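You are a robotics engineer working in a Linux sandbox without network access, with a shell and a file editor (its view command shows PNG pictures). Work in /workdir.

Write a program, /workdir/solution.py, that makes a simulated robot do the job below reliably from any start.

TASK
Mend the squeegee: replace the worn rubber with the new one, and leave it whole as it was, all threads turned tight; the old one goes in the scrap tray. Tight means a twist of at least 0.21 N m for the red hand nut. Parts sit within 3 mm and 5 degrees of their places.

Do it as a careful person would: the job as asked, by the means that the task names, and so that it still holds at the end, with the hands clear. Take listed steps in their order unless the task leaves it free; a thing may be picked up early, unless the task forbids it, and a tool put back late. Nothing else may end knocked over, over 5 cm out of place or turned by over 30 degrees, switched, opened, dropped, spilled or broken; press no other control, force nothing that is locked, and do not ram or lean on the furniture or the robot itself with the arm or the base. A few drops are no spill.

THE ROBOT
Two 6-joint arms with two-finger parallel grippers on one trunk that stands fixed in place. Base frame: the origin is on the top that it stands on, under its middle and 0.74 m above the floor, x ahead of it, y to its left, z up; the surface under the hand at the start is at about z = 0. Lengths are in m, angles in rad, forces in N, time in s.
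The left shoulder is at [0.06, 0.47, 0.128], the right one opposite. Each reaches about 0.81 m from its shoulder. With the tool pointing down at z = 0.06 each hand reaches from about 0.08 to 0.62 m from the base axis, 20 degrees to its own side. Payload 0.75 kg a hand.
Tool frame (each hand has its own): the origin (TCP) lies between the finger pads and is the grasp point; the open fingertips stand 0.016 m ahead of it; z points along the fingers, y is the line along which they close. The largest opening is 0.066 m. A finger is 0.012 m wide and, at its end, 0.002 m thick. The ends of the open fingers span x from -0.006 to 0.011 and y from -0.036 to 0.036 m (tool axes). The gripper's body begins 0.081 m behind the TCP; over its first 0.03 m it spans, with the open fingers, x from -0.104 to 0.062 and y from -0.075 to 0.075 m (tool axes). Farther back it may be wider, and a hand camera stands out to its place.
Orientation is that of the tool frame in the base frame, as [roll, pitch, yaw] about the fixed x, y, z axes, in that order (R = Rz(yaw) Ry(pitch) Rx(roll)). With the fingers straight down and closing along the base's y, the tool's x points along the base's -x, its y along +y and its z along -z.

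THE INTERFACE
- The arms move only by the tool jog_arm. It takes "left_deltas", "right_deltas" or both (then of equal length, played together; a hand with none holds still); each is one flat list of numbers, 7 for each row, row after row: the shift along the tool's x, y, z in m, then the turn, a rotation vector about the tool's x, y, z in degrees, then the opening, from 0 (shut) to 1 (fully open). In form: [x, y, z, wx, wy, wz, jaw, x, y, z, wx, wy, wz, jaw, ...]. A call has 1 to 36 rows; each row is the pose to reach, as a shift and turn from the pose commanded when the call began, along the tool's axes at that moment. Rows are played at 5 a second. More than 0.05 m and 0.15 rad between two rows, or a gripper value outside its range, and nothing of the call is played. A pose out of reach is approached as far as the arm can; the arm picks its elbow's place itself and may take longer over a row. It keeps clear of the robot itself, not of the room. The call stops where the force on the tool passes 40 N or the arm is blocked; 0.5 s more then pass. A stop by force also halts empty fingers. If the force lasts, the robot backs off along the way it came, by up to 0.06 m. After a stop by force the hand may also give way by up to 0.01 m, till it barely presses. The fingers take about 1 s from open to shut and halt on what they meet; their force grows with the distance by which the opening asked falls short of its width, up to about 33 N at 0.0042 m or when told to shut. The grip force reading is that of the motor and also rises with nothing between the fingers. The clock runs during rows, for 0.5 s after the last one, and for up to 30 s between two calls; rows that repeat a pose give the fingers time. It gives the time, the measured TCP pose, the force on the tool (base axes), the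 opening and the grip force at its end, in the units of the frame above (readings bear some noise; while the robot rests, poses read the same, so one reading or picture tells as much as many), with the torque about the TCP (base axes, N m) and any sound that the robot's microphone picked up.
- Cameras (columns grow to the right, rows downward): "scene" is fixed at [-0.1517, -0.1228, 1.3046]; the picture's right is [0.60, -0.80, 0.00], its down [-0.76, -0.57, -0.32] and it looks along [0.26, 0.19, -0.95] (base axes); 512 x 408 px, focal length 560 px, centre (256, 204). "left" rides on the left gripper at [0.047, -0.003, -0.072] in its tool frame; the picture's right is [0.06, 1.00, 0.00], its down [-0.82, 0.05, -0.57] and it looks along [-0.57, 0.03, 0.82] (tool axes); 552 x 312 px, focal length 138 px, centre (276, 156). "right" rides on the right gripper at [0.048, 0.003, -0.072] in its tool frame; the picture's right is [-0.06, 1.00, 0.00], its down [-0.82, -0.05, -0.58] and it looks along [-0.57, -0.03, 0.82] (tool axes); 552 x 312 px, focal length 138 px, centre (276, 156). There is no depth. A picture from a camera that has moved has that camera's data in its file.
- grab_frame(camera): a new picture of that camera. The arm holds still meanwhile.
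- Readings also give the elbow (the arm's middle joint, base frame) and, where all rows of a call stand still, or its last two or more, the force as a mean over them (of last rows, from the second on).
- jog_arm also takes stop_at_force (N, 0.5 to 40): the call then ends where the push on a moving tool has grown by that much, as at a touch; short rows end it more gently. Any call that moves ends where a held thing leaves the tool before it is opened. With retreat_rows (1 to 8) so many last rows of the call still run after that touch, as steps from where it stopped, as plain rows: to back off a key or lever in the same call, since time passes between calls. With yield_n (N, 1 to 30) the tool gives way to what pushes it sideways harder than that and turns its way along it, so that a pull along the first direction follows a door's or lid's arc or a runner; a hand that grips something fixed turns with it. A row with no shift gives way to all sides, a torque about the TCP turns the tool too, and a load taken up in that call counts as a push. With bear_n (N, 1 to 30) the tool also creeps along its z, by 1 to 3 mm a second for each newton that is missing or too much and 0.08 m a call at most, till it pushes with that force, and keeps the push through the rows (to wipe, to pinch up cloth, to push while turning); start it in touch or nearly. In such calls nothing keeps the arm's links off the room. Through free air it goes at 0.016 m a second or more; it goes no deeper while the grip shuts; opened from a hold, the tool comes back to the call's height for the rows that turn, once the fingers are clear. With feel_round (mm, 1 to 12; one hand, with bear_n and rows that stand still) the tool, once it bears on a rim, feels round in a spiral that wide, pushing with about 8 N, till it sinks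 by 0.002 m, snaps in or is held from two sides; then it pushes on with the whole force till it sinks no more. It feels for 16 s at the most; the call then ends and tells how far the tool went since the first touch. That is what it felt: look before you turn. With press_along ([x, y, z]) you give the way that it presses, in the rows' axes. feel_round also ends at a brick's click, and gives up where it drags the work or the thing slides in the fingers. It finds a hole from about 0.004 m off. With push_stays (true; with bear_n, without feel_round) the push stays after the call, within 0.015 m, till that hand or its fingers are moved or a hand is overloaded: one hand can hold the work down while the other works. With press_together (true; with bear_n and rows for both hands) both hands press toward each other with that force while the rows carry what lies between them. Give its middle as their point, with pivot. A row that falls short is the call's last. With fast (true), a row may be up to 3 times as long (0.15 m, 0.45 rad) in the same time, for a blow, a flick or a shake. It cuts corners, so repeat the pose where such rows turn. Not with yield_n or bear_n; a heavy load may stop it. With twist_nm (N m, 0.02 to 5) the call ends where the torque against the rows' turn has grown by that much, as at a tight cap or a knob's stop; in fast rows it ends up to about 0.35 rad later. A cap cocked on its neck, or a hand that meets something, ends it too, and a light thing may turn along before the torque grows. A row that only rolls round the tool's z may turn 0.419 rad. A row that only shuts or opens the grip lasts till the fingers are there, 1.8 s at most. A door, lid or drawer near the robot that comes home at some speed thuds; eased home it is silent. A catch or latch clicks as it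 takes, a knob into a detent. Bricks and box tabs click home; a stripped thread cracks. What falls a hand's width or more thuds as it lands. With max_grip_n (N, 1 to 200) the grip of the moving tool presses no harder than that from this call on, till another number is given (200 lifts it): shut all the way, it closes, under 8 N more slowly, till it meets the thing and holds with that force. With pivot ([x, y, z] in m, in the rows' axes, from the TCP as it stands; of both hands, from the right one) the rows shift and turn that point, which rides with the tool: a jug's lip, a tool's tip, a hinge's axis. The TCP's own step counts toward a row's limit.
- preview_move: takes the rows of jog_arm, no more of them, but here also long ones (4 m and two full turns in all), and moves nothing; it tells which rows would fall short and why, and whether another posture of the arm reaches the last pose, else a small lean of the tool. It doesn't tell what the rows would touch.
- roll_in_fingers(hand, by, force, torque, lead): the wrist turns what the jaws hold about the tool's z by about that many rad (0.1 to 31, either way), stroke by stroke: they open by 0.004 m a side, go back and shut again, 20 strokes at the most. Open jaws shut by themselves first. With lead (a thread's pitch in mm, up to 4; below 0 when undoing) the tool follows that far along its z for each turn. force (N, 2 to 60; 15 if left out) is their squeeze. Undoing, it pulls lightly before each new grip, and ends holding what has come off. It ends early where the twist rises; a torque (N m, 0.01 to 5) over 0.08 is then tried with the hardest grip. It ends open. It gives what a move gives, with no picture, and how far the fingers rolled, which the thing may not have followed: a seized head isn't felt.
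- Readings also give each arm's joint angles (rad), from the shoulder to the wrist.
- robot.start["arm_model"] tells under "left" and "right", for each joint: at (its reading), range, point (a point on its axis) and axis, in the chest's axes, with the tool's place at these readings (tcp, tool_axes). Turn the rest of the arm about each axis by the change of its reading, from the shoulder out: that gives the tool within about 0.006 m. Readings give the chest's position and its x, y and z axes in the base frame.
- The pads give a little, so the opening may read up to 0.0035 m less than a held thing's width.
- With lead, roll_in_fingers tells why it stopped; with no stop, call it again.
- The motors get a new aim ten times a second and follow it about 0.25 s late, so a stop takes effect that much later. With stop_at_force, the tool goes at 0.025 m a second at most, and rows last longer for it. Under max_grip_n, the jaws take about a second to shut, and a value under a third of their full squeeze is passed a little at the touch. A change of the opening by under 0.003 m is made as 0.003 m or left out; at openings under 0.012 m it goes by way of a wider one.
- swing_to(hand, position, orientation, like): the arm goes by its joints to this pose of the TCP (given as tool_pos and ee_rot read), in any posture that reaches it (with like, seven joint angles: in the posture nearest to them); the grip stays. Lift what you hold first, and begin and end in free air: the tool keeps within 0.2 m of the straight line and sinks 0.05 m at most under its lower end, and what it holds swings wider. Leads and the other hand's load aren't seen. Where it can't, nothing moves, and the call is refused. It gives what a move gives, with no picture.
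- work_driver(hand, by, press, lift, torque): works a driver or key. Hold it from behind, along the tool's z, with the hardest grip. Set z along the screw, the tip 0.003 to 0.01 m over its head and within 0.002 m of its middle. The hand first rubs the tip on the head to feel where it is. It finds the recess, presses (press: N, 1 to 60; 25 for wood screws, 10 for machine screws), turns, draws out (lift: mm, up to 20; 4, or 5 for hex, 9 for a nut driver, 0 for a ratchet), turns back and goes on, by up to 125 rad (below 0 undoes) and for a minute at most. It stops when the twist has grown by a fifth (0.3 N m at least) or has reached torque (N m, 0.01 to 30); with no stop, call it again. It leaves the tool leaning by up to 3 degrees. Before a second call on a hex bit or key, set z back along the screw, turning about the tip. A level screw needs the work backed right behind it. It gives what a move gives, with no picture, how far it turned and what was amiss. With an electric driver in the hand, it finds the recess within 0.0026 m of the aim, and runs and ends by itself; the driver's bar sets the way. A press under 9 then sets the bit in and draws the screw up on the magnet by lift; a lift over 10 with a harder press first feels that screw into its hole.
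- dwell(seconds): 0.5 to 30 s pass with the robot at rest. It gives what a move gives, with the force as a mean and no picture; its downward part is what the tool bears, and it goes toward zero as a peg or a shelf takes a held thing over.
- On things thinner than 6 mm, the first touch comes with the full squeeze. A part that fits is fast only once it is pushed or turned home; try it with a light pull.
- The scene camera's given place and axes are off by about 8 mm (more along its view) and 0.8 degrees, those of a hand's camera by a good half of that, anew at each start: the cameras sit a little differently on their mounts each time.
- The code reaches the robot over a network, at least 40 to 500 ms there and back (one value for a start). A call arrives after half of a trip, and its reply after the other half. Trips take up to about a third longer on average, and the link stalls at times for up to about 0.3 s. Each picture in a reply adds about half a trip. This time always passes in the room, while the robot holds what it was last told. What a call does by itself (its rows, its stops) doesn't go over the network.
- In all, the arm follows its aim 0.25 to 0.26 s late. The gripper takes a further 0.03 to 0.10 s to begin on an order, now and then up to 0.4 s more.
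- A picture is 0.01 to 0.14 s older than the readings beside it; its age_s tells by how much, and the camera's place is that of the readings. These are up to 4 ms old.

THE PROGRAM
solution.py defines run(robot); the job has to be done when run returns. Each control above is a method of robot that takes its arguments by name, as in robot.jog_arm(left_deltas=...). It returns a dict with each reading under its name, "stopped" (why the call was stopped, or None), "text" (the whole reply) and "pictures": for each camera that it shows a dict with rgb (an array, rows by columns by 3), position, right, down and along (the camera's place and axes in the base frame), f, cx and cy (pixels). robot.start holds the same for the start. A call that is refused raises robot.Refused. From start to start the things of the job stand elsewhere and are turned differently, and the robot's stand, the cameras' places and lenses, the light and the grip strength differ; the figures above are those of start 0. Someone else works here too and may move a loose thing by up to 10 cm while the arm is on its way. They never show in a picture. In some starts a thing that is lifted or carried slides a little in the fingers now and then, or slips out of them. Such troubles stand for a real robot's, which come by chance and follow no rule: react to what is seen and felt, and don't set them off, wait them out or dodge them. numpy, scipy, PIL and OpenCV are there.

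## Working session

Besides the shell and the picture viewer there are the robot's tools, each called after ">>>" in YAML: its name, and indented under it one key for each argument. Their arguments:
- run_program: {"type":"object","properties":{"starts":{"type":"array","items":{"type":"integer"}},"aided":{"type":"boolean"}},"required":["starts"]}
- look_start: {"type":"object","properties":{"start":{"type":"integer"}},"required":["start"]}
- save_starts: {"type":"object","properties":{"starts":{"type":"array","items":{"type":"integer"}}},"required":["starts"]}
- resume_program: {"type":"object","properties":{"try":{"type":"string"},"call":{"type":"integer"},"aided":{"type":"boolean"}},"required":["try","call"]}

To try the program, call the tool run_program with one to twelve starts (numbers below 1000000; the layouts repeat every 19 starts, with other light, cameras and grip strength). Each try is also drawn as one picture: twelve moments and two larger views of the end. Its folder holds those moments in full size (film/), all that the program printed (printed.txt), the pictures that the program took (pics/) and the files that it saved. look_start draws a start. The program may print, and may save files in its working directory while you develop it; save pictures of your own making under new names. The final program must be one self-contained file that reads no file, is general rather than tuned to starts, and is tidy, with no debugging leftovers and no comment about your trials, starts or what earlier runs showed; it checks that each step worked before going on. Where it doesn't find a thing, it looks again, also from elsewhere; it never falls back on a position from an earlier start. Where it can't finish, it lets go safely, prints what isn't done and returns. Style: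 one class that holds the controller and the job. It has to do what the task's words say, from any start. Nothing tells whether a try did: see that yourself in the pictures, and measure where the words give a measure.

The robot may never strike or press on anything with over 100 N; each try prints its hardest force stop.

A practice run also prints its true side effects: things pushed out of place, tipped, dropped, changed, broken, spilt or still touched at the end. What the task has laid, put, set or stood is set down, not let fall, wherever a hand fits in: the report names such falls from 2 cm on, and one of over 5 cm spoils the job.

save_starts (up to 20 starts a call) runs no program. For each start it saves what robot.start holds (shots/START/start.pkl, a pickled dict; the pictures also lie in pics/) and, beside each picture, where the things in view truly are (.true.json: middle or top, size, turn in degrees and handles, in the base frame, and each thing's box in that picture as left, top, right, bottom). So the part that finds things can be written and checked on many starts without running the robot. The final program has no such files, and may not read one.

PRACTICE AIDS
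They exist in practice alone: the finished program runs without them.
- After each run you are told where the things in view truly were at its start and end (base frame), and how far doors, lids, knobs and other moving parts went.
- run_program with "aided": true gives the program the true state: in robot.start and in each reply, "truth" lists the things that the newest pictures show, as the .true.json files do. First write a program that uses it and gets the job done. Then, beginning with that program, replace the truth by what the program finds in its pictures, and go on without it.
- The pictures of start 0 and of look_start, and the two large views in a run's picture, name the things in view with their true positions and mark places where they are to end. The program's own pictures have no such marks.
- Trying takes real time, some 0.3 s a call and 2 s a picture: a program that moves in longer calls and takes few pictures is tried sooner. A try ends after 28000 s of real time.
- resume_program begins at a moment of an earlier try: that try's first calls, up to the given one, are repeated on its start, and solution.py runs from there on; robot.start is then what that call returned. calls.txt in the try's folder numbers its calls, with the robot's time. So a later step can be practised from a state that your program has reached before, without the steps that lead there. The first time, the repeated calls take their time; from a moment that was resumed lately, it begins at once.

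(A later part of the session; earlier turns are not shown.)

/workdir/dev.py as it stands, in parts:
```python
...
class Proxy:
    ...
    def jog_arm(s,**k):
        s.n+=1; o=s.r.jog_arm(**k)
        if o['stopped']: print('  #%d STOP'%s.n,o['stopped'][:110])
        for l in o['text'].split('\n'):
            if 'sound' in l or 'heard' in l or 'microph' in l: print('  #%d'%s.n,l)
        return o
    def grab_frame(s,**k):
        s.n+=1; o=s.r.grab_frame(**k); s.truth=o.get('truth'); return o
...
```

```bash
cd /workdir && awk '/STEP scrap/{f=1} f' runs/023_start10/dev.txt | cut -c1-220 | head -90
```

```text
#267 t=429 STEP scrap worn rubber
  #270 v057.1 l identify [0.8 0.8 0.2] [ 0.2 -0.1 -0.1] crade 0.81/0.71 wornr 0.79/0.60 clamr 0.96/0.90 leftt 0.70/0.65 new r 0.94/0.92 trayy 0.97/0.97
  AT tray [225.7 310.8  15. ] 164.0 ('true', [0.217, 0.304, 0.015], -105.0, 0)
  plan worn rubber ('left', np.float64(-90.0), np.float64(-0.0))
  #273 v058.1 l still_there [-0.2 -0.3  0.2] [-0.1  0.1 -0. ] crade 0.94/0.92 hande 0.96/0.93 wornr 0.92/0.75 clamr 0.95/0.82 right 0.77/0.72 new r 0.80/0.71
  #277 v059.1 l still_there [-0.4 -0.2  0. ] [-0.  0.  0.] crade 0.94/0.92 hande 0.97/0.94 wornr 0.95/0.87 clamr 0.95/0.89 right 0.82/0.82 new r 0.79/0.71
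  #281 sink left -1.6 [-0.5  1.  -1.6] [0.2 0.2 0.1] [2.9, -8.9, 4.4]
  #282 v060.1 l pick [-0.2 -0.   0. ] [-0.  0. -0.] crade 0.75/0.00 hande 0.92/0.87 wornr 0.95/0.91 clamr 0.95/0.91 right 0.83/0.82 new r 0.75/0.67
  #290 v061.1 l pick [ 0.  -0.1 -0. ] [0. 0. 0.] crade 0.52/0.17 hande 0.92/0.89 wornr 0.97/0.90 clamr 0.95/0.91 right 0.86/0.83
  #292 v062.1 l take [-0.2 -0.1  0. ] [0. 0. 0.] crade 0.57/0.39 hande 0.93/0.89 wornr 0.95/0.88 clamr 0.95/0.92 right 0.86/0.83
  #296 v063.1 l take [-0.2 -0.1  0.1] [-0. -0. -0.] crade 0.92/0.82 hande 0.96/0.89 wornr 0.96/0.92 clamr 0.95/0.90 right 0.82/0.82
  #300 v064.1 l take [ 0.  -0.2  0.3] [-0. -0. -0.] crade 0.92/0.78 hande 0.96/0.78 wornr 0.97/0.94 clamr 0.95/0.89 right 0.70/0.67
  #303 STOP stopped in row 11 (left hand): the held thing left the tool; the commanded pose is now the measured one
  #303 t=475 FAIL ['scrap', 'bring', 'put', 'travel', 'step', 'play', 'send']
TROUBLE scrap worn rubber: the worn rubber slipped out of the fingers
#304 t=476 STEP scrap worn rubber
  #307 v065.1 l identify [ 0.7  0.5 -0.1] [ 0.2 -0.1 -0. ] crade 0.90/0.71 clamr 0.96/0.90 leftt 0.70/0.65 new r 0.94/0.93 trayy 0.77/0.75
  AT tray [225.4 311.3  15. ] 164.0 ('true', [0.217, 0.305, 0.015], -105.0, 0)
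  #309 v066.1 l identify [-0.1  0.6 -0.1] [-0.  -0.1  0.1] crade 0.96/0.89 hande 0.33/0.00 clamr 0.96/0.91 leftt 0.87/0.86 new r 0.94/0.94 trayy 0.95/0.93 wornr 0.42/0.38
  #309 v066.2 l identify [ 0.1  0.2 -0.2] [ 0.  -0.   0.1] crade 0.96/0.89 hande 0.33/0.00 clamr 0.96/0.91 leftt 0.87/0.86 new r 0.94/0.94 trayy 0.66/0.54 wornr 0.74/0.26
  #311 v067.1 l identify [0.2 0.5 0.1] [ 0. -0.  0.] crade 0.97/0.95 hande 0.60/0.50 clamr 0.96/0.90 leftt 0.87/0.85 new r 0.96/0.94 trayy 0.73/0.67 wornr 0.71/0.18
  #311 v067.2 l identify [0.2 0.5 0.1] [ 0. -0.  0.] crade 0.97/0.95 hande 0.60/0.50 clamr 0.96/0.90 leftt 0.87/0.85 new r 0.96/0.94 trayy 0.72/0.66 wornr 0.71/0.18
  #313 v068.1 l identify [0.7 0.7 0.6] [ 0.1 -0.1  0.1] crade 0.96/0.95 hande 0.85/0.33 clamr 0.95/0.88 leftt 0.90/0.89 right 0.79/0.73 new r 0.97/0.95 trayy 0.76/0.74 wornr 0.68/0.14
  #313 v068.2 l identify [0.6 0.7 0.6] [ 0.1 -0.1  0.1] crade 0.96/0.95 hande 0.85/0.33 clamr 0.95/0.88 leftt 0.90/0.89 right 0.79/0.73 new r 0.97/0.95 trayy 0.75/0.72 wornr 0.73/0.36
  #315 v069.1 l identify [ 0.2  0.3 -0.1] [-0. -0. -0.] crade 0.95/0.94 hande 0.56/0.50 clamr 0.96/0.90 leftt 0.87/0.83 new r 0.96/0.94 trayy 0.68/0.56 wornr 0.71/0.11
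  #315 v069.2 l identify [ 0.2  0.2 -0.1] [-0.  -0.  -0.1] crade 0.95/0.94 hande 0.56/0.50 clamr 0.96/0.90 leftt 0.87/0.83 new r 0.96/0.94 trayy 0.67/0.56 wornr 0.75/0.26
  #317 v070.1 l identify [0.6 0.6 0.2] [-0.  -0.1  0. ] crade 0.97/0.93 hande 0.43/0.33 clamr 0.96/0.89 leftt 0.87/0.85 new r 0.96/0.94 trayy 0.75/0.71 wornr 0.71/0.25
  #317 v070.2 l identify [0.5 0.6 0.2] [-0.  -0.1  0.1] crade 0.97/0.93 hande 0.43/0.33 clamr 0.96/0.89 leftt 0.87/0.85 new r 0.96/0.94 trayy 0.75/0.71 wornr 0.68/0.19
  #319 v071.1 l identify [0.4 0.4 0. ] [ 0.1 -0.1  0.1] crade 0.95/0.95 hande 0.94/0.88 clamr 0.90/0.82 leftt 0.89/0.89 right 0.71/0.50 new r 0.90/0.85 trayy 0.82/0.57 wornr 0.28/0.18
  #319 v071.2 l identify [0.3 0.4 0. ] [ 0.1 -0.1  0.1] crade 0.95/0.95 hande 0.94/0.88 clamr 0.90/0.82 leftt 0.89/0.89 right 0.71/0.50 new r 0.90/0.85 trayy 0.75/0.62 wornr 0.53/0.00
  #319 v071.3 l identify [0.4 0.4 0.1] [ 0.2 -0.1  0.1] crade 0.95/0.95 hande 0.94/0.88 clamr 0.90/0.82 leftt 0.89/0.89 right 0.71/0.50 new r 0.90/0.85 trayy 0.78/0.52 wornr 0.77/0.00
  #321 v072.1 l identify [ 0.4  0.4 -0.1] [ 0.1 -0.1  0. ] crade 0.96/0.85 hande 0.33/0.00 clamr 0.96/0.90 leftt 0.89/0.88 new r 0.94/0.93 trayy 0.78/0.64 wornr 0.00/0.00
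  #321 v072.2 l identify [ 0.3  0.4 -0.1] [ 0.1 -0.1  0. ] crade 0.96/0.85 hande 0.33/0.00 clamr 0.96/0.90 leftt 0.86/0.83 new r 0.94/0.93 trayy 0.65/0.46 wornr 0.75/0.25
  #323 v073.1 l identify [0.4 0.3 0.2] [-0.  -0.1  0. ] crade 0.97/0.94 hande 0.56/0.50 clamr 0.96/0.90 leftt 0.87/0.85 new r 0.96/0.93 trayy 0.73/0.65 wornr 0.69/0.12
  #323 v073.2 l identify [0.4 0.3 0.2] [-0.  -0.1  0. ] crade 0.97/0.94 hande 0.56/0.50 clamr 0.96/0.90 leftt 0.87/0.85 new r 0.96/0.93 trayy 0.74/0.66 wornr 0.74/0.29
  #326 v074.1 l identify [ 0.1  1.1 -0.1] [ 0.5 -0.   0.1] crade 0.93/0.93 hande 0.90/0.75 clamr 0.79/0.50 leftt 0.76/0.71 right 0.67/0.00 new r 0.86/0.83 trayy 0.69/0.58 wornr 0.75/0.40
  #326 v074.2 l identify [-0.2  1.2 -0.1] [0.5 0.  0.1] crade 0.93/0.93 hande 0.90/0.75 clamr 0.79/0.50 leftt 0.76/0.71 right 0.67/0.00 new r 0.86/0.83 trayy 0.70/0.60 wornr 0.74/0.70
  #329 v075.1 l identify [0.2 0.2 0.2] [-0.1 -0.   0. ] crade 0.93/0.90 hande 0.82/0.80 clamr 0.96/0.90 leftt 0.89/0.89 new r 0.96/0.94 trayy 0.76/0.67 wornr 0.53/0.04
  #329 v075.2 l identify [0.3 0.2 0.2] [-0.1 -0.  -0. ] crade 0.93/0.90 hande 0.82/0.80 clamr 0.96/0.90 leftt 0.89/0.89 new r 0.96/0.94 trayy 0.76/0.67 wornr 0.73/0.22
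  #331 v076.1 l identify [0.7 0.5 0.3] [ 0.1 -0.1  0.1] crade 0.97/0.94 hande 0.87/0.50 clamr 0.95/0.90 leftt 0.89/0.89 right 0.60/0.60 new r 0.96/0.94 trayy 0.70/0.60 wornr 0.65/0.06
  #331 v076.2 l identify [0.6 0.5 0.3] [ 0.1 -0.1  0.1] crade 0.97/0.94 hande 0.87/0.50 clamr 0.95/0.90 leftt 0.89/0.89 right 0.60/0.60 new r 0.96/0.94 trayy 0.71/0.61 wornr 0.74/0.29
  #333 v077.1 l identify [0.2 0.3 0. ] [0.1 0.  0.1] crade 0.97/0.95 hande 0.97/0.95 clamr 0.95/0.91 right 0.78/0.75 new r 0.88/0.86 wornr 0.18/0.14
  #337 v078.1 r identify [-0.1 -0.6  0.8] [-0.   0.1 -0.1] crade 0.95/0.95 hande 0.96/0.92 clamr 0.64/0.00 leftt 0.76/0.71 right 0.43/0.00 new r 0.96/0.89 trayy 0.58/0.44 wornr 0.35/0.26
  #337 v078.2 r identify [-0.1 -0.5  0.8] [-0.   0.1 -0.1] crade 0.95/0.95 hande 0.96/0.92 clamr 0.64/0.00 leftt 0.76/0.71 right 0.43/0.00 new r 0.96/0.89 trayy 0.46/0.43 wornr 0.53/0.50
  #340 v079.1 l identify [0.3 0.3 0. ] [ 0. -0. -0.] crade 0.96/0.88 clamr 0.96/0.90 leftt 0.82/0.78 new r 0.95/0.93 trayy 0.77/0.73 wornr 0.15/0.12
  #340 v079.2 l identify [0.3 0.3 0. ] [ 0. -0. -0.] crade 0.96/0.88 clamr 0.96/0.90 leftt 0.82/0.78 new r 0.95/0.93 trayy 0.76/0.73 wornr 0.78/0.39
  #342 v080.1 l identify [0.6 0.5 0.1] [ 0.1 -0.1  0. ] crade 0.97/0.95 hande 0.84/0.50 clamr 0.95/0.90 leftt 0.89/0.89 new r 0.96/0.94 trayy 0.65/0.52 wornr 0.71/0.28
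  #342 v080.2 l identify [0.4 0.6 0. ] [ 0.  -0.1  0. ] crade 0.97/0.95 hande 0.84/0.50 clamr 0.95/0.90 leftt 0.89/0.89 new r 0.96/0.94 trayy 0.64/0.50 wornr 0.66/0.12
  #345 v081.1 r identify [ 0.2 -0.5  0.2] [-0.  0. -0.] crade 0.94/0.93 hande 0.88/0.77 clamr 0.68/0.60 leftt 0.69/0.33 right 0.89/0.89 new r 0.90/0.88 trayy 0.56/0.56 wornr 0.21/0.20
  #345 v081.2 r identify [ 0.2 -0.5  0.2] [-0.   0.  -0.1] crade 0.94/0.93 hande 0.88/0.77 clamr 0.68/0.60 leftt 0.69/0.33 right 0.89/0.89 new r 0.90/0.88 trayy 0.46/0.34 wornr 0.09/0.00
  #347 v082.1 r identify [ 0.1 -0.6 -0.3] [-0.1 -0.  -0. ] crade 0.88/0.86 hande 0.74/0.50 clamr 0.78/0.71 leftt 0.22/0.00 right 0.78/0.75 new r 0.87/0.75 trayy 0.53/0.50 wornr 0.18/0.12
  #347 v082.2 r identify [ 0.1 -0.6 -0.3] [-0.1 -0.  -0. ] crade 0.89/0.89 hande 0.71/0.50 clamr 0.78/0.71 leftt 0.22/0.00 right 0.78/0.75 new r 0.87/0.75 trayy 0.46/0.33 wornr 0.09/0.00
  #347 t=575 FAIL ['scrap', 'bring', 'pick', 'find', 'find']
TROUBLE scrap worn rubber: the worn rubber is nowhere to be seen
#347 t=575 STEP scrap worn rubber
  #351 v083.1 l identify [0.2 0.4 0.1] [ 0.1 -0.  -0. ] crade 0.93/0.71 clamr 0.96/0.90 leftt 0.80/0.75 new r 0.93/0.93 trayy 0.76/0.73
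  AT tray [225.5 311.3  15. ] 164.0 ('true', [0.217, 0.305, 0.015], -105.0, 0)
  #353 v084.1 l identify [ 0.2  0.2 -0.3] [ 0. -0. -0.] crade 0.97/0.92 hande 0.20/0.00 clamr 0.96/0.91 leftt 0.89/0.89 new r 0.95/0.94 trayy 0.65/0.47 wornr 0.75/0.32
  #353 v084.2 l identify [ 0.1  0.2 -0.3] [ 0.  0. -0.] crade 0.97/0.92 hande 0.20/0.00 clamr 0.96/0.91 leftt 0.89/0.89 new r 0.95/0.94 trayy 0.65/0.46 wornr 0.74/0.32
  #355 v085.1 l identify [0.3 0.3 0.2] [-0. -0.  0.] crade 0.97/0.95 hande 0.81/0.50 clamr 0.95/0.89 leftt 0.87/0.85 new r 0.96/0.94 trayy 0.70/0.60 wornr 0.70/0.24
  #355 v085.2 l identify [0.3 0.3 0.2] [-0. -0.  0.] crade 0.97/0.95 hande 0.81/0.50 clamr 0.95/0.89 leftt 0.87/0.85 new r 0.96/0.94 trayy 0.70/0.60 wornr 0.69/0.24
  #357 v086.1 l identify [0.8 0.6 0.4] [ 0.  -0.1  0.2] crade 0.97/0.95 hande 0.88/0.60 clamr 0.95/0.88 leftt 0.89/0.89 right 0.77/0.73 new r 0.97/0.95 trayy 0.77/0.74 wornr 0.67/0.13
  #357 v086.2 l identify [0.7 0.7 0.4] [ 0.  -0.1  0.2] crade 0.97/0.95 hande 0.88/0.60 clamr 0.95/0.88 leftt 0.89/0.89 right 0.77/0.73 new r 0.97/0.95 trayy 0.77/0.74 wornr 0.72/0.27
  #359 v087.1 l identify [ 0.   0.3 -0.2] [-0. -0.  0.] crade 0.97/0.94 hande 0.56/0.50 clamr 0.96/0.90 leftt 0.89/0.89 new r 0.96/0.94 trayy 0.66/0.50 wornr 0.68/0.11
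  #359 v087.2 l identify [ 0.1  0.3 -0.2] [ 0. -0.  0.] crade 0.97/0.94 hande 0.56/0.50 clamr 0.96/0.90 leftt 0.89/0.89 new r 0.96/0.94 trayy 0.66/0.50 wornr 0.70/0.21
  #361 v088.1 l identify [0.6 0.4 0.4] [ 0.  -0.1  0.1] crade 0.97/0.94 hande 0.75/0.50 clamr 0.96/0.90 leftt 0.87/0.85 new r 0.96/0.94 trayy 0.73/0.66 wornr 0.68/0.12
  #361 v088.2 l identify [0.5 0.4 0.3] [ 0.  -0.1  0.1] crade 0.97/0.94 hande 0.75/0.50 clamr 0.96/0.90 leftt 0.84/0.83 new r 0.96/0.94 trayy 0.72/0.66 wornr 0.67/0.18
  #363 v089.1 l identify [ 0.5  0.3 -0. ] [ 0.2 -0.   0.1] crade 0.95/0.95 hande 0.93/0.82 clamr 0.91/0.83 leftt 0.89/0.89 right 0.71/0.50 new r 0.90/0.85 trayy 0.82/0.62 wornr 0.76/0.27
  #363 v089.2 l identify [ 0.2  0.5 -0.1] [ 0.2 -0.   0.1] crade 0.95/0.95 hande 0.93/0.82 clamr 0.91/0.83 leftt 0.89/0.89 right 0.71/0.50 new r 0.90/0.85 trayy 0.70/0.62 wornr 0.48/0.06
  #363 v089.3 l identify [ 0.3  0.5 -0. ] [ 0.2 -0.   0.1] crade 0.95/0.95 hande 0.93/0.82 clamr 0.91/0.83 leftt 0.89/0.89 right 0.71/0.50 new r 0.90/0.85 trayy 0.79/0.57 wornr 0.80/0.00
  #365 v090.1 l identify [-0.   0.3 -0.2] [-0.  0.  0.] crade 0.96/0.92 clamr 0.96/0.90 leftt 0.89/0.89 new r 0.94/0.93 trayy 0.86/0.81 wornr 0.27/0.18
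  #365 v090.2 l identify [-0.   0.3 -0.2] [-0.  0.  0.] crade 0.96/0.92 clamr 0.96/0.90 leftt 0.89/0.89 new r 0.94/0.93 trayy 0.70/0.61 wornr 0.73/0.22
  #367 v091.1 l identify [0.4 0.5 0.1] [ 0. -0.  0.] crade 0.97/0.94 hande 0.71/0.50 clamr 0.96/0.90 leftt 0.89/0.89 new r 0.96/0.93 trayy 0.73/0.67 wornr 0.76/0.24
  #367 v091.2 l identify [0.4 0.5 0.1] [ 0. -0.  0.] crade 0.97/0.94 hande 0.71/0.50 clamr 0.96/0.90 leftt 0.89/0.89 new r 0.96/0.93 trayy 0.73/0.67 wornr 0.76/0.24
  #369 v092.1 l identify [0.4 0.2 0.4] [ 0.  -0.   0.2] crade 0.97/0.95 hande 0.97/0.95 clamr 0.95/0.91 right 0.78/0.75 new r 0.88/0.83 wornr 0.24/0.07
  #371 v093.1 l identify [-0.1  1.2 -0. ] [0.4 0.  0.1] crade 0.93/0.93 hande 0.90/0.75 clamr 0.79/0.50 leftt 0.76/0.71 right 0.67/0.00 new r 0.86/0.83 trayy 0.73/0.60 wornr 0.63/0.17
  #371 v093.2 l identify [-0.4  1.2 -0.1] [0.4 0.  0.1] crade 0.93/0.93 hande 0.90/0.75 clamr 0.79/0.50 leftt 0.76/0.71 right 0.67/0.00 new r 0.86/0.83 trayy 0.70/0.60 wornr 0.67/0.30
  #374 v094.1 l identify [0.1 0.2 0.2] [0. 0. 0.] crade 0.93/0.93 hande 0.75/0.67 clamr 0.96/0.90 leftt 0.84/0.83 new r 0.96/0.93 trayy 0.72/0.66 wornr 0.78/0.63
  #374 v094.2 l identify [0.2 0.2 0.2] [0. 0. 0.] crade 0.93/0.93 hande 0.75/0.67 clamr 0.96/0.90 leftt 0.87/0.83 new r 0.96/0.93 trayy 0.71/0.65 wornr 0.76/0.33
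  AT worn rubber [247.4 217.9   4.5] 164.0 ('true', [0.234, 0.225, 0.035], -106.0, 0)
  plan worn rubber ('left', np.float64(90.0), np.float64(-0.0))
  #377 v095.1 l still_there [-0.6 -0.2 -0.2] [ 0.1  0.1 -0.1] crade 0.95/0.93 hande 0.92/0.78 clamr 0.93/0.80 leftt 0.92/0.91 right 0.76/0.75 new r 0.91/0.90 trayy 0.45/0.33 wornr 0.72/0.00
  #379 v096.1 l identify [0.2 0.4 0.2] [-0.  -0.   0.1] crade 0.96/0.94 hande 0.69/0.67 clamr 0.96/0.90 leftt 0.79/0.76 new r 0.95/0.93 trayy 0.70/0.62 wornr 0.79/0.65
  #379 v096.2 l identify [0.3 0.3 0.2] [-0.  -0.   0.1] crade 0.96/0.94 hande 0.69/0.67 clamr 0.96/0.90 leftt 0.82/0.81 new r 0.95/0.93 trayy 0.70/0.62 wornr 0.71/0.22
  AT worn rubber [246.9 217.8   4.5] 164.0 ('true', [0.234, 0.225, 0.035], -106.0, 0)
  plan worn rubber ('left', np.float64(90.0), np.float64(-0.0))
  #382 v097.1 l still_there [-0.3 -0.2 -0.3] [ 0.   0.1 -0. ] crade 0.95/0.93 hande 0.94/0.82 clamr 0.93/0.80 leftt 0.92/0.91 right 0.76/0.75 new r 0.91/0.90 trayy 0.44/0.28 wornr 0.72/0.06
  #384 v098.1 l identify [0.3 0.5 0.3] [-0.1 -0.   0.1] crade 0.97/0.95 hande 0.67/0.67 clamr 0.96/0.90 leftt 0.87/0.83 new r 0.96/0.93 trayy 0.72/0.65 wornr 0.80/0.65
  #384 v098.2 l identify [0.3 0.5 0.3] [-0.1 -0.   0. ] crade 0.97/0.95 hande 0.67/0.67 clamr 0.96/0.90 leftt 0.90/0.89 new r 0.96/0.93 trayy 0.72/0.65 wornr 0.77/0.28
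  AT worn rubber [247.  217.9   4.5] 164.0 ('true', [0.234, 0.225, 0.035], -106.0, 0)
```

```bash
cd /workdir && python3 replay.py 1.5 2 023_start7:65 023_start7:66 023_start7:67 023_start7:67:raw 023_start10:66 023_start10:67:raw | cut -c1-200
```

```text
023_start7:65 278 {'cradle': (0.88, 0.71), 'handle': (0.33, 0.0), 'worn rubber': (0.82, 0.8), 'clamp bar': (0.82, 0.71), 'left nut': (0.69, 0.0), 'right nut': (0.71, 0.0), 'tray': (0.85, 0.0)}
023_start7:66 280 {'cradle': (0.83, 0.67), 'handle': (0.67, 0.0), 'worn rubber': (0.83, 0.74), 'clamp bar': (0.77, 0.67), 'left nut': (0.64, 0.33), 'right nut': (0.6, 0.0), 'new rubber': (0.85, 0.75),
023_start7:67 298 {'cradle': (0.95, 0.83), 'worn rubber': (0.4, 0.02), 'new rubber': (0.97, 0.96)}
023_start10:66 309 {'cradle': (0.96, 0.89), 'handle': (0.33, 0.0), 'clamp bar': (0.96, 0.91), 'left nut': (0.87, 0.86), 'new rubber': (0.94, 0.94), 'tray': (0.66, 0.54)}
```

View /workdir/tmp/v.png

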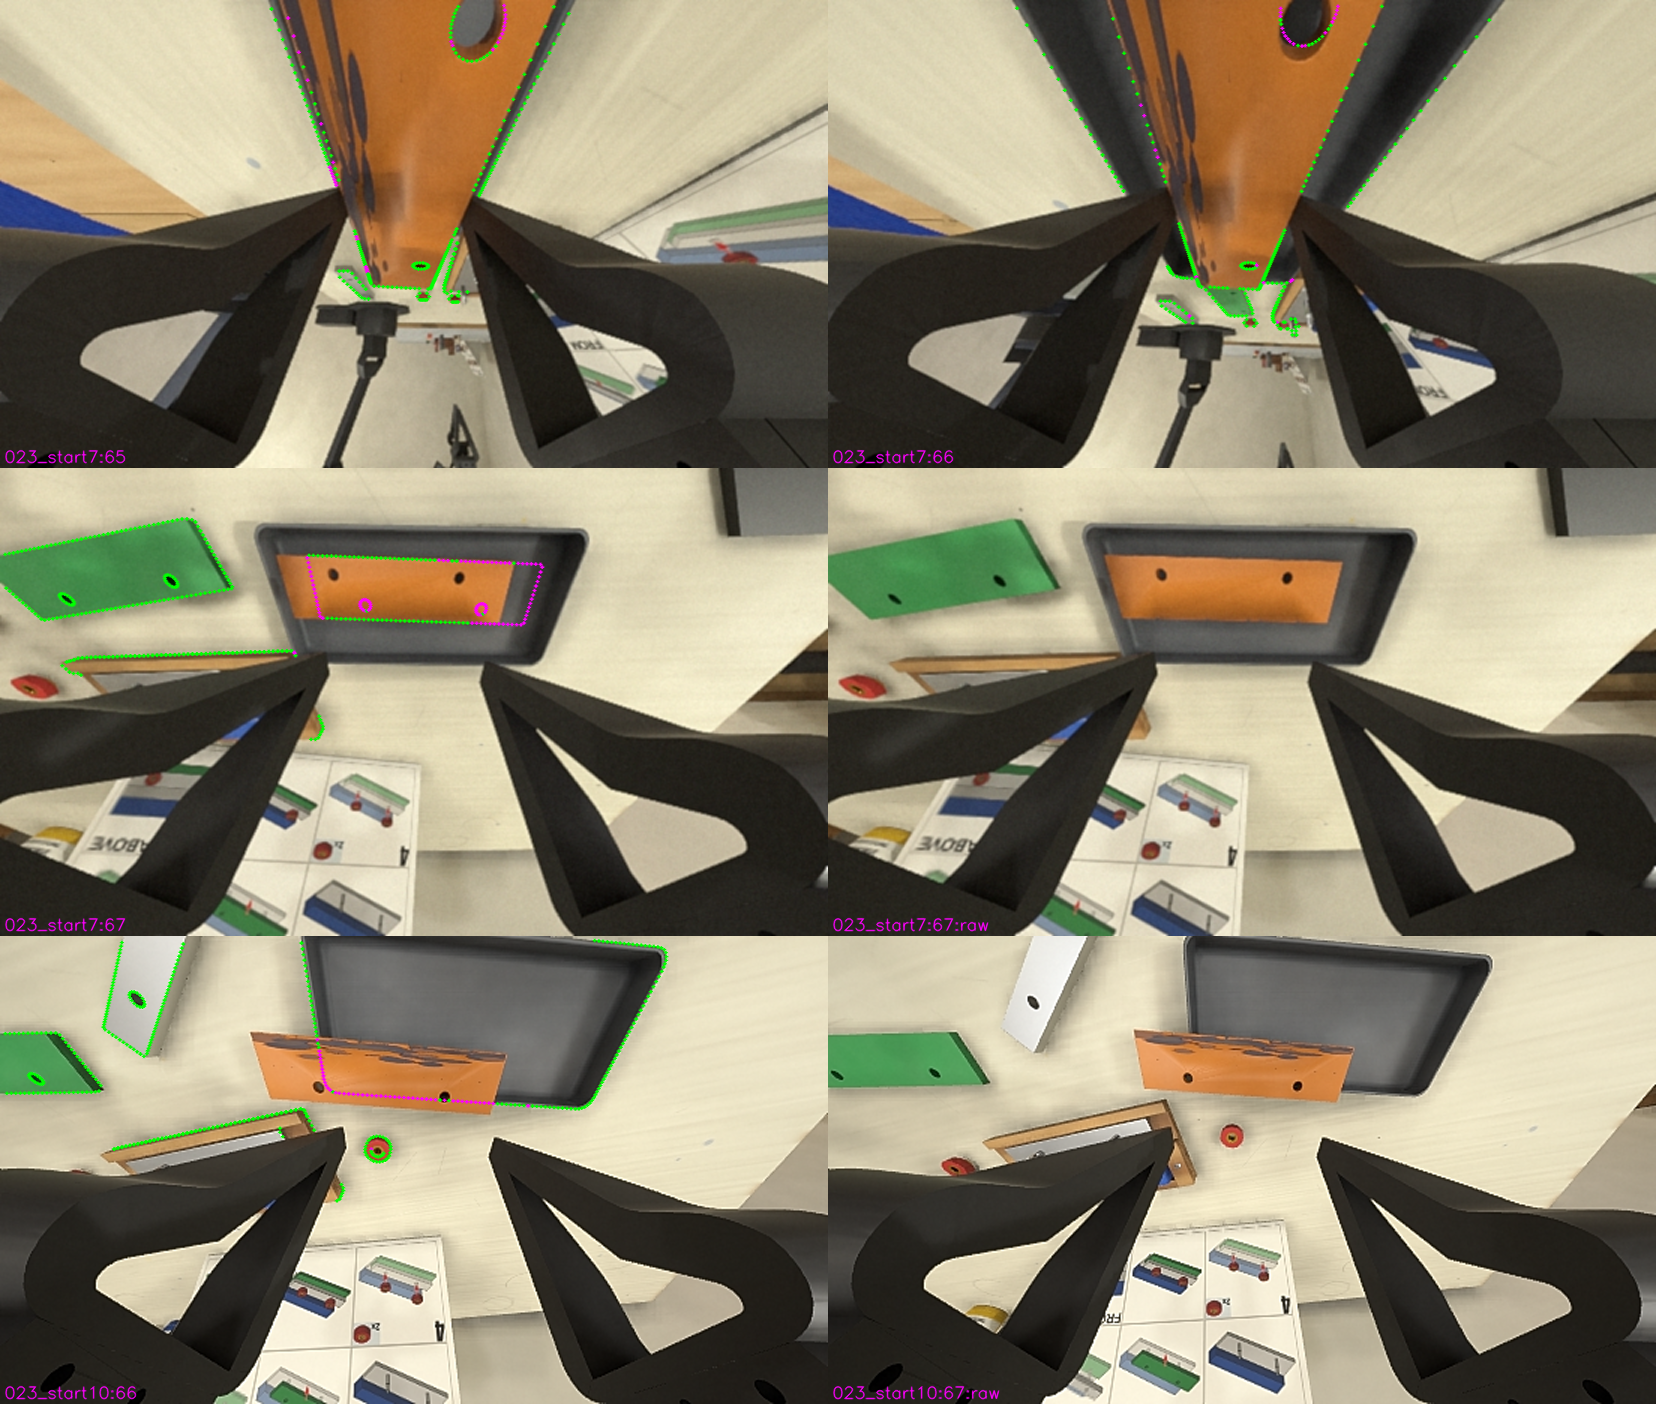

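```bash
cd /workdir && ls runs/023_start7 | grep -v pkl; sed -n 284,298p runs/023_start7/calls.txt | cut -c1-420
```

```text
calls.txt
dev.txt
film
film.png
pics
printed.txt
solution.py
284 429.5 s jog_arm
285 430.5 s jog_arm
286 431.4 s jog_arm
287 432.4 s jog_arm
288 433.4 s jog_arm
289 434.4 s jog_arm
290 435.3 s jog_arm
291 436.4 s jog_arm
292 438.6 s jog_arm
293 439.2 s jog_arm
294 440.9 s jog_arm
295 442.2 s jog_arm
296 446.9 s jog_arm
297 449.4 s jog_arm
298 449.5 s grab_frame
```

View /workdir/runs/023_start7/film.png

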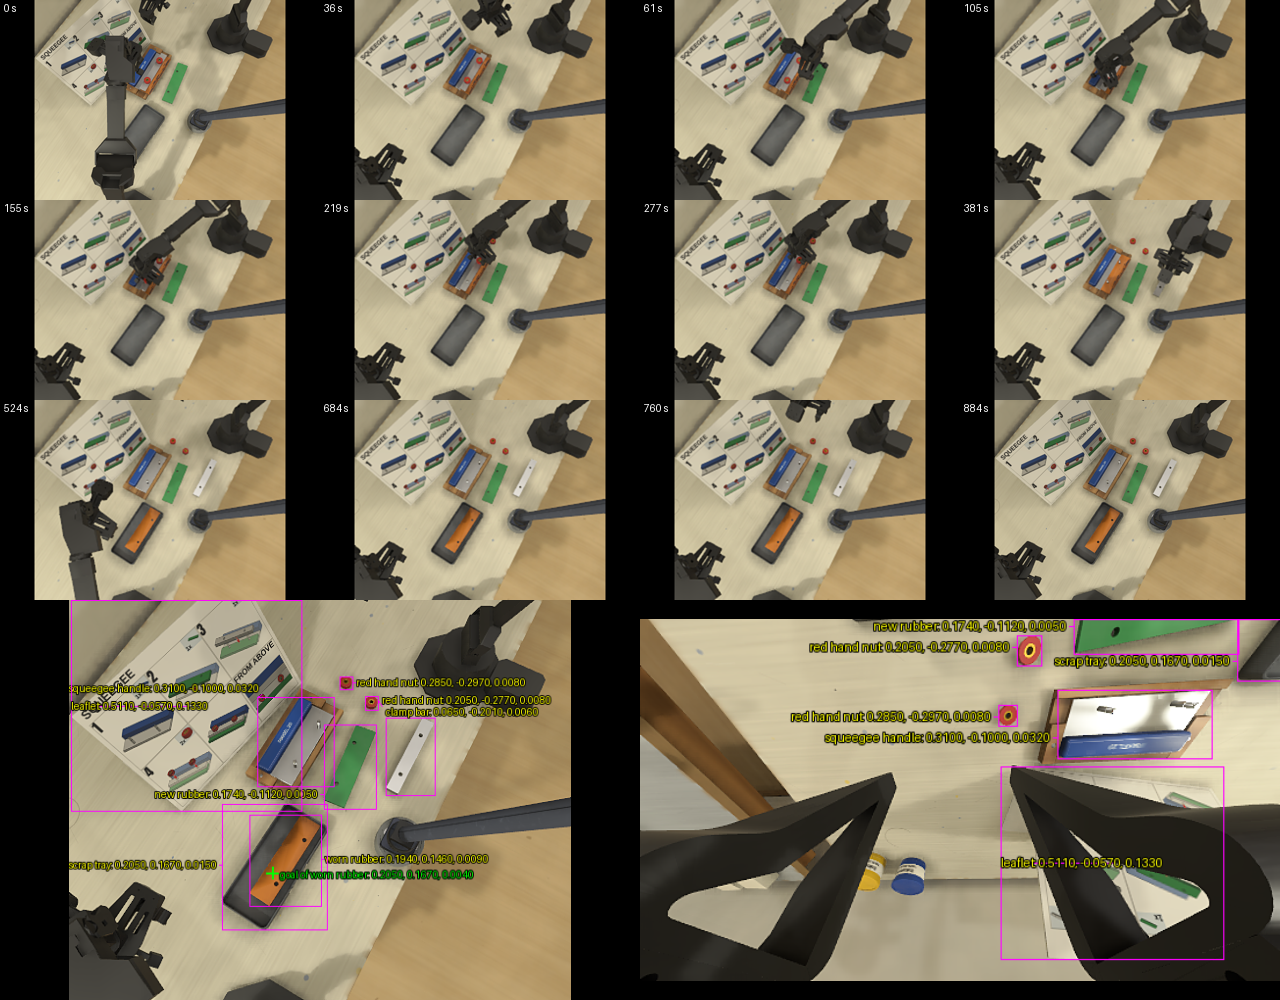

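```bash
cd /workdir && cat > solution.py <<'E'
import sys; sys.path.insert(0,'/workdir')
from mend import *
def run(robot):
    s=robot.start; print(s['text'][:900])
    o=robot.grab_frame(camera='left'); print([ (t['name'],t.get('centre'),t.get('yaw'),t.get('tilt')) for t in o['truth'] if 'worn' in t['name'] or 'tray' in t['name']])
    robot.grab_frame(camera='scene')
    o=robot.jog_arm(left_deltas=[0,0,0,0,0,0,.06/.0659]*3); print(o['text'][:900],'\n')
    o=robot.grab_frame(camera='left'); print([ (t['name'],t.get('centre'),t.get('yaw'),t.get('tilt')) for t in o['truth'] if 'worn' in t['name'] or 'tray' in t['name']])
    robot.grab_frame(camera='scene')
    R=Rotation.from_euler('xyz',o.get('left_ee_rot',s['left_ee_rot'])).as_matrix()
    for k in range(4):
        o=robot.jog_arm(left_deltas=[*(R.T@[0,0,.006]),0,0,0,.06/.0659]*2); print(o['text'][:500],'\n')
        o=robot.grab_frame(camera='left'); print([ (t['name'],t.get('centre'),t.get('yaw'),t.get('tilt')) for t in o['truth'] if 'worn' in t['name'] or 'tray' in t['name']])
E
```

```text
(no output)
```

>>> resume_program:
  try: "023_start7"
  call: 291
  aided: true

```text
start 7: the program ran to its end; ended at 443 s after 13 calls; force stops 0; side effects: sq worn is still touched; picture: runs/024_start7/film.png
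truly, at the start (base frame, m): new rubber middle [0.174, -0.112, 0.005], turned -84.0 degrees; clamp bar middle [0.28, -0.1, 0.035], turned -90.0 degrees; red hand nut middle [0.28, -0.045, 0.049], turned -90.0 degrees; red hand nut middle [0.28, -0.155, 0.049], turned -90.0 degrees; worn rubber middle [0.268, -0.1, 0.025], turned -90.0 degrees; scrap tray top [0.198, 0.174, 0.004], turned -95.0 degrees; squeegee handle middle [0.31, -0.1, 0.032], turned -90.0 degrees; leaflet middle [0.511, -0.057, 0.133], turned -100.0 degrees; scrap tray middle [0.198, 0.174, 0.015], turned -95.0 degrees
truly, at the end (base frame, m): new rubber middle [0.174, -0.112, 0.005], turned -84.0 degrees; clamp bar middle [0.065, -0.201, 0.006], turned -89.0 degrees; red hand nut middle [0.285, -0.297, 0.008], turned -110.0 degrees; red hand nut middle [0.205, -0.277, 0.008], turned -117.0 degrees; worn rubber middle [0.173, 0.146, 0.037], turned -111.0 degrees; scrap tray top [0.204, 0.173, 0.004], turned -91.0 degrees; scrap tray middle [0.204, 0.173, 0.015], turned -91.0 degrees; squeegee handle middle [0.31, -0.1, 0.032], turned -89.0 degrees; leaflet middle [0.511, -0.057, 0.133], turned -100.0 degrees
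.126, 0.377, 1.45]
left_ft_force: [1.1, -0.7, -1.2]
left_moment: [-0.06, -0.11, 0.0]
left_width: 0.0601
left_grasp_force: 0.0
left_joint angles: [1.002, 0.002, 0.0, 2.396, 0.494, 0.489, -1.098]
left_elbow: [0.092, 0.4189, 0.428]
right_tool_pos: [0.2832, -0.3733, 0.2509]
right_ee_rot: [3.102, -0.023, 3.065]
right_ft_force: [-0.1, -0.3, -0.3]
right_moment: [0.0, 0.01, 0.06]
right_width: 0.0445
right_grasp_force: 0.0
right_joint angles 

[('worn rubber', [0.175, 0.145, 0.038], -111.0, 135), ('scrap tray', None, -91.0, None), ('scrap tray', [0.205, 0.172, 0.015], -91.0, 0)]
t: 440.9
left_tool_pos: [0.1941, 0.1783, 0.0233]
left_ee_rot: [3.136, 0.365, 1.451]
left_ft_force: [1.6, -1.8, -6.2]
left_moment: [-0.1, -0.1, 0.0]
left_width: 0.0605
left_grasp_force: 0.3
left_joint angles: [1.002, -0.009, 0.0, 2.396, 0.471, 0.513, -1.075]
left_elbow: [0.091, 0.422, 0.4291]
right_tool_pos: [0.2832, -0.3733, 0.2509]
right_ee_rot: [3.102, -0.023, 3.065]
right_ft_force: [-0.1, -0.2, -0.3]
right_moment: [0.01, 0.02, 0.04]
right_width: 0.0445
right_grasp_force: 0.1
right_joint angle 

[('worn rubber', [0.173, 0.146, 0.037], -111.0, 138), ('scrap tray', None, -91.0, None), ('scrap tray', [0.204, 0.173, 0.015], -91.0, 0)]
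t: 441.9
left_tool_pos: [0.1929, 0.1797, 0.0278]
left_ee_rot: [3.14, 0.361, 1.452]
left_ft_force: [0.1, 0.2, -7.2]
left_moment: [-0.11, -0.13, -0.04]
left_width: 0.0605
left_grasp_force: 0.3
left_joint angles: [1.002, -0.026, 0.0, 2.395, 0.452, 0.534, -1.052]
left_elbow: [0.0881, 0.426, 0.429]
right_tool_pos: [0.2832, -0.3733, 0.2509]
right_ee_rot: [3.102, -0.023, 3.063]
right_ft_force: [-0.4, 0.2, 0.1]
right_moment: [-0.03, 0.01, 0.07]
right_width: 0.0445
right_grasp_force: 0.1
right_joint angl 

[('worn rubber', [0.173, 0.146, 0.037], -111.0, 140), ('scrap tray', None, -91.0, None), ('scrap tray', [0.204, 0.173, 0.015], -91.0, 0)]
t: 443.0
left_tool_pos: [0.1927, 0.1802, 0.033]
left_ee_rot: [3.14, 0.361, 1.452]
left_ft_force: [-0.3, 0.6, -6.9]
left_moment: [-0.08, -0.11, -0.04]
left_width: 0.0605
left_grasp_force: 0.2
left_joint angles: [1.002, -0.042, 0.0, 2.389, 0.436, 0.553, -1.033]
left_elbow: [0.085, 0.43, 0.4298]
right_tool_pos: [0.2832, -0.3733, 0.2509]
right_ee_rot: [3.102, -0.023, 3.063]
right_ft_force: [0.0, 0.0, 0.1]
right_moment: [-0.03, 0.01, 0.02]
right_width: 0.0445
right_grasp_force: 0.1
right_joint angles 

[('worn rubber', [0.173, 0.146, 0.037], -111.0, 140), ('scrap tray', None, -91.0, None), ('scrap tray', [0.204, 0.173, 0.015], -91.0, 0)]
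```

```bash
cd /workdir && head -c 2600 runs/024_start7/printed.txt | grep -v right_; ls runs/024_start7/pics; cat montage.py | head -20
```

```text
t: 436.4
left_tool_pos: [0.199, 0.1736, 0.0212]
left_ee_rot: [3.117, 0.384, 1.455]
left_ft_force: [3.1, 1.0, 9.9]
left_moment: [0.46, 0.34, -0.1]
left_width: 0.0472
left_grasp_force: 32.6
left_joint angles: [0.998, 0.005, 0.0, 2.396, 0.499, 0.473, -1.1]
left_elbow: [0.093, 0.4189, 0.428]
left joints allow a turn about the tool's z of: [1.92, -4.189]
chest position: [-0.0, -0.0001, 0.1279]
chest axes: [[1.0, 0.0, 0.0001], [0.0, 1.0, 0.0001], [-0.0001, -0.0001, 1.0]]
[('worn rubber', [0.199, 0.17, 0.009], -95.0, 1), ('scrap tray', None, -95.0, None), ('scrap tray', [0.199, 0.17, 0.015], -95.0, 0)]
t: 438.8
left_tool_pos: [0.1989, 0.1733, 0.0213]
left_ee_rot: [3.117, 0.386, 1.458]
left_ft_force: [-1.0, -0.1, 1.6]
left_mean force: [-0.41, -0.16, 0.92]
left_moment: [-0.04, -0.06, 0.05]
left_width: 0.0605
left_grasp_force: 0.7
left_joint angles: [0.998, 0.003, 0.0, 2.396, 0.501, 0.473, -1.1]
left_elbow: [0.093, 0.4189, 0.428]
left joints allow a turn about the tool's z of: [1.92, -4.189]
chest position: [-0.0, -0.0001, 0.1279]
chest axes: [[1.0, 0.0, 0.0], [0.0, 1.0, 0.0], [0.0, 0.0, 1.0]] 

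[('worn rubber', [0.194, 0.17, 0.009], -95.0, 0), ('scrap tray', None, -95.0, None), ('scrap tray', [0.194, 0.171, 0.015], -95.0, 0)]
t: 439.9
left_tool_pos: [0.1959, 0.1752, 0.0214]
left_ee_rot: [3.126, 0.377, 1.45]
left_ft_force: [1.1, -0.7, -1.2]
left_moment: [-0.06, -0.11, 0.0]
left_width: 0.0601
left_grasp_force: 0.0
left_joint angles: [1.002, 0.002, 0.0, 2.396, 0.494, 0.489, -1.098]
left_elbow: [0.092, 0.4189, 0.428]

[('worn rubber', [0.175, 0.145, 0.038], -111.0, 135), ('scrap tray', None, -91.0, None), ('scrap tray', [0.205, 0.172, 0.015], -91.0, 0)]
t: 440.9
left_tool_pos: [0.1941, 0.1783, 0.0233]
left_ee_rot: [3.136, 0.365, 1.451]
left_ft_
333_left.json
333_left.png
334_scene.json
334_scene.png
336_left.json
336_left.png
337_scene.json
337_scene.png
339_left.json
339_left.png
341_left.json
341_left.png
343_left.json
343_left.png
345_left.json
345_left.png
import cv2, numpy as np, sys
def mont(files, out, cols=2, sc=1.0):
    ims=[cv2.imread(f) if isinstance(f,str) else f for f in files]
    ims=[cv2.resize(i,None,fx=sc,fy=sc,interpolation=cv2.INTER_CUBIC if sc>=1 else cv2.INTER_AREA) for i in ims]
    h=max(i.shape[0] for i in ims); w=max(i.shape[1] for i in ims)
    rows=(len(ims)+cols-1)//cols
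    M=np.zeros((rows*h,cols*w,3),np.uint8)
    for k,i in enumerate(ims):
        r,c=divmod(k,cols); M[r*h:r*h+i.shape[0],c*w:c*w+i.shape[1]]=i
        if isinstance(files[k],str): cv2.putText(M,files[k].split('/')[-1][:-4],(c*w+3,r*h+i.shape[0]-5),0,0.45,(255,0,255),1)
    cv2.imwrite(out,M)
if __name__=='__main__':
    mont(sys.argv[4:],sys.argv[1],int(sys.argv[2]),float(sys.argv[3]))
```

```bash
cd /workdir && P=runs/024_start7/pics; python3 montage.py tmp/v.png 2 1.4 $P/333_left.png $P/336_left.png $P/339_left.png $P/341_left.png $P/334_scene.png $P/337_scene.png
```

```text
(no output)
```

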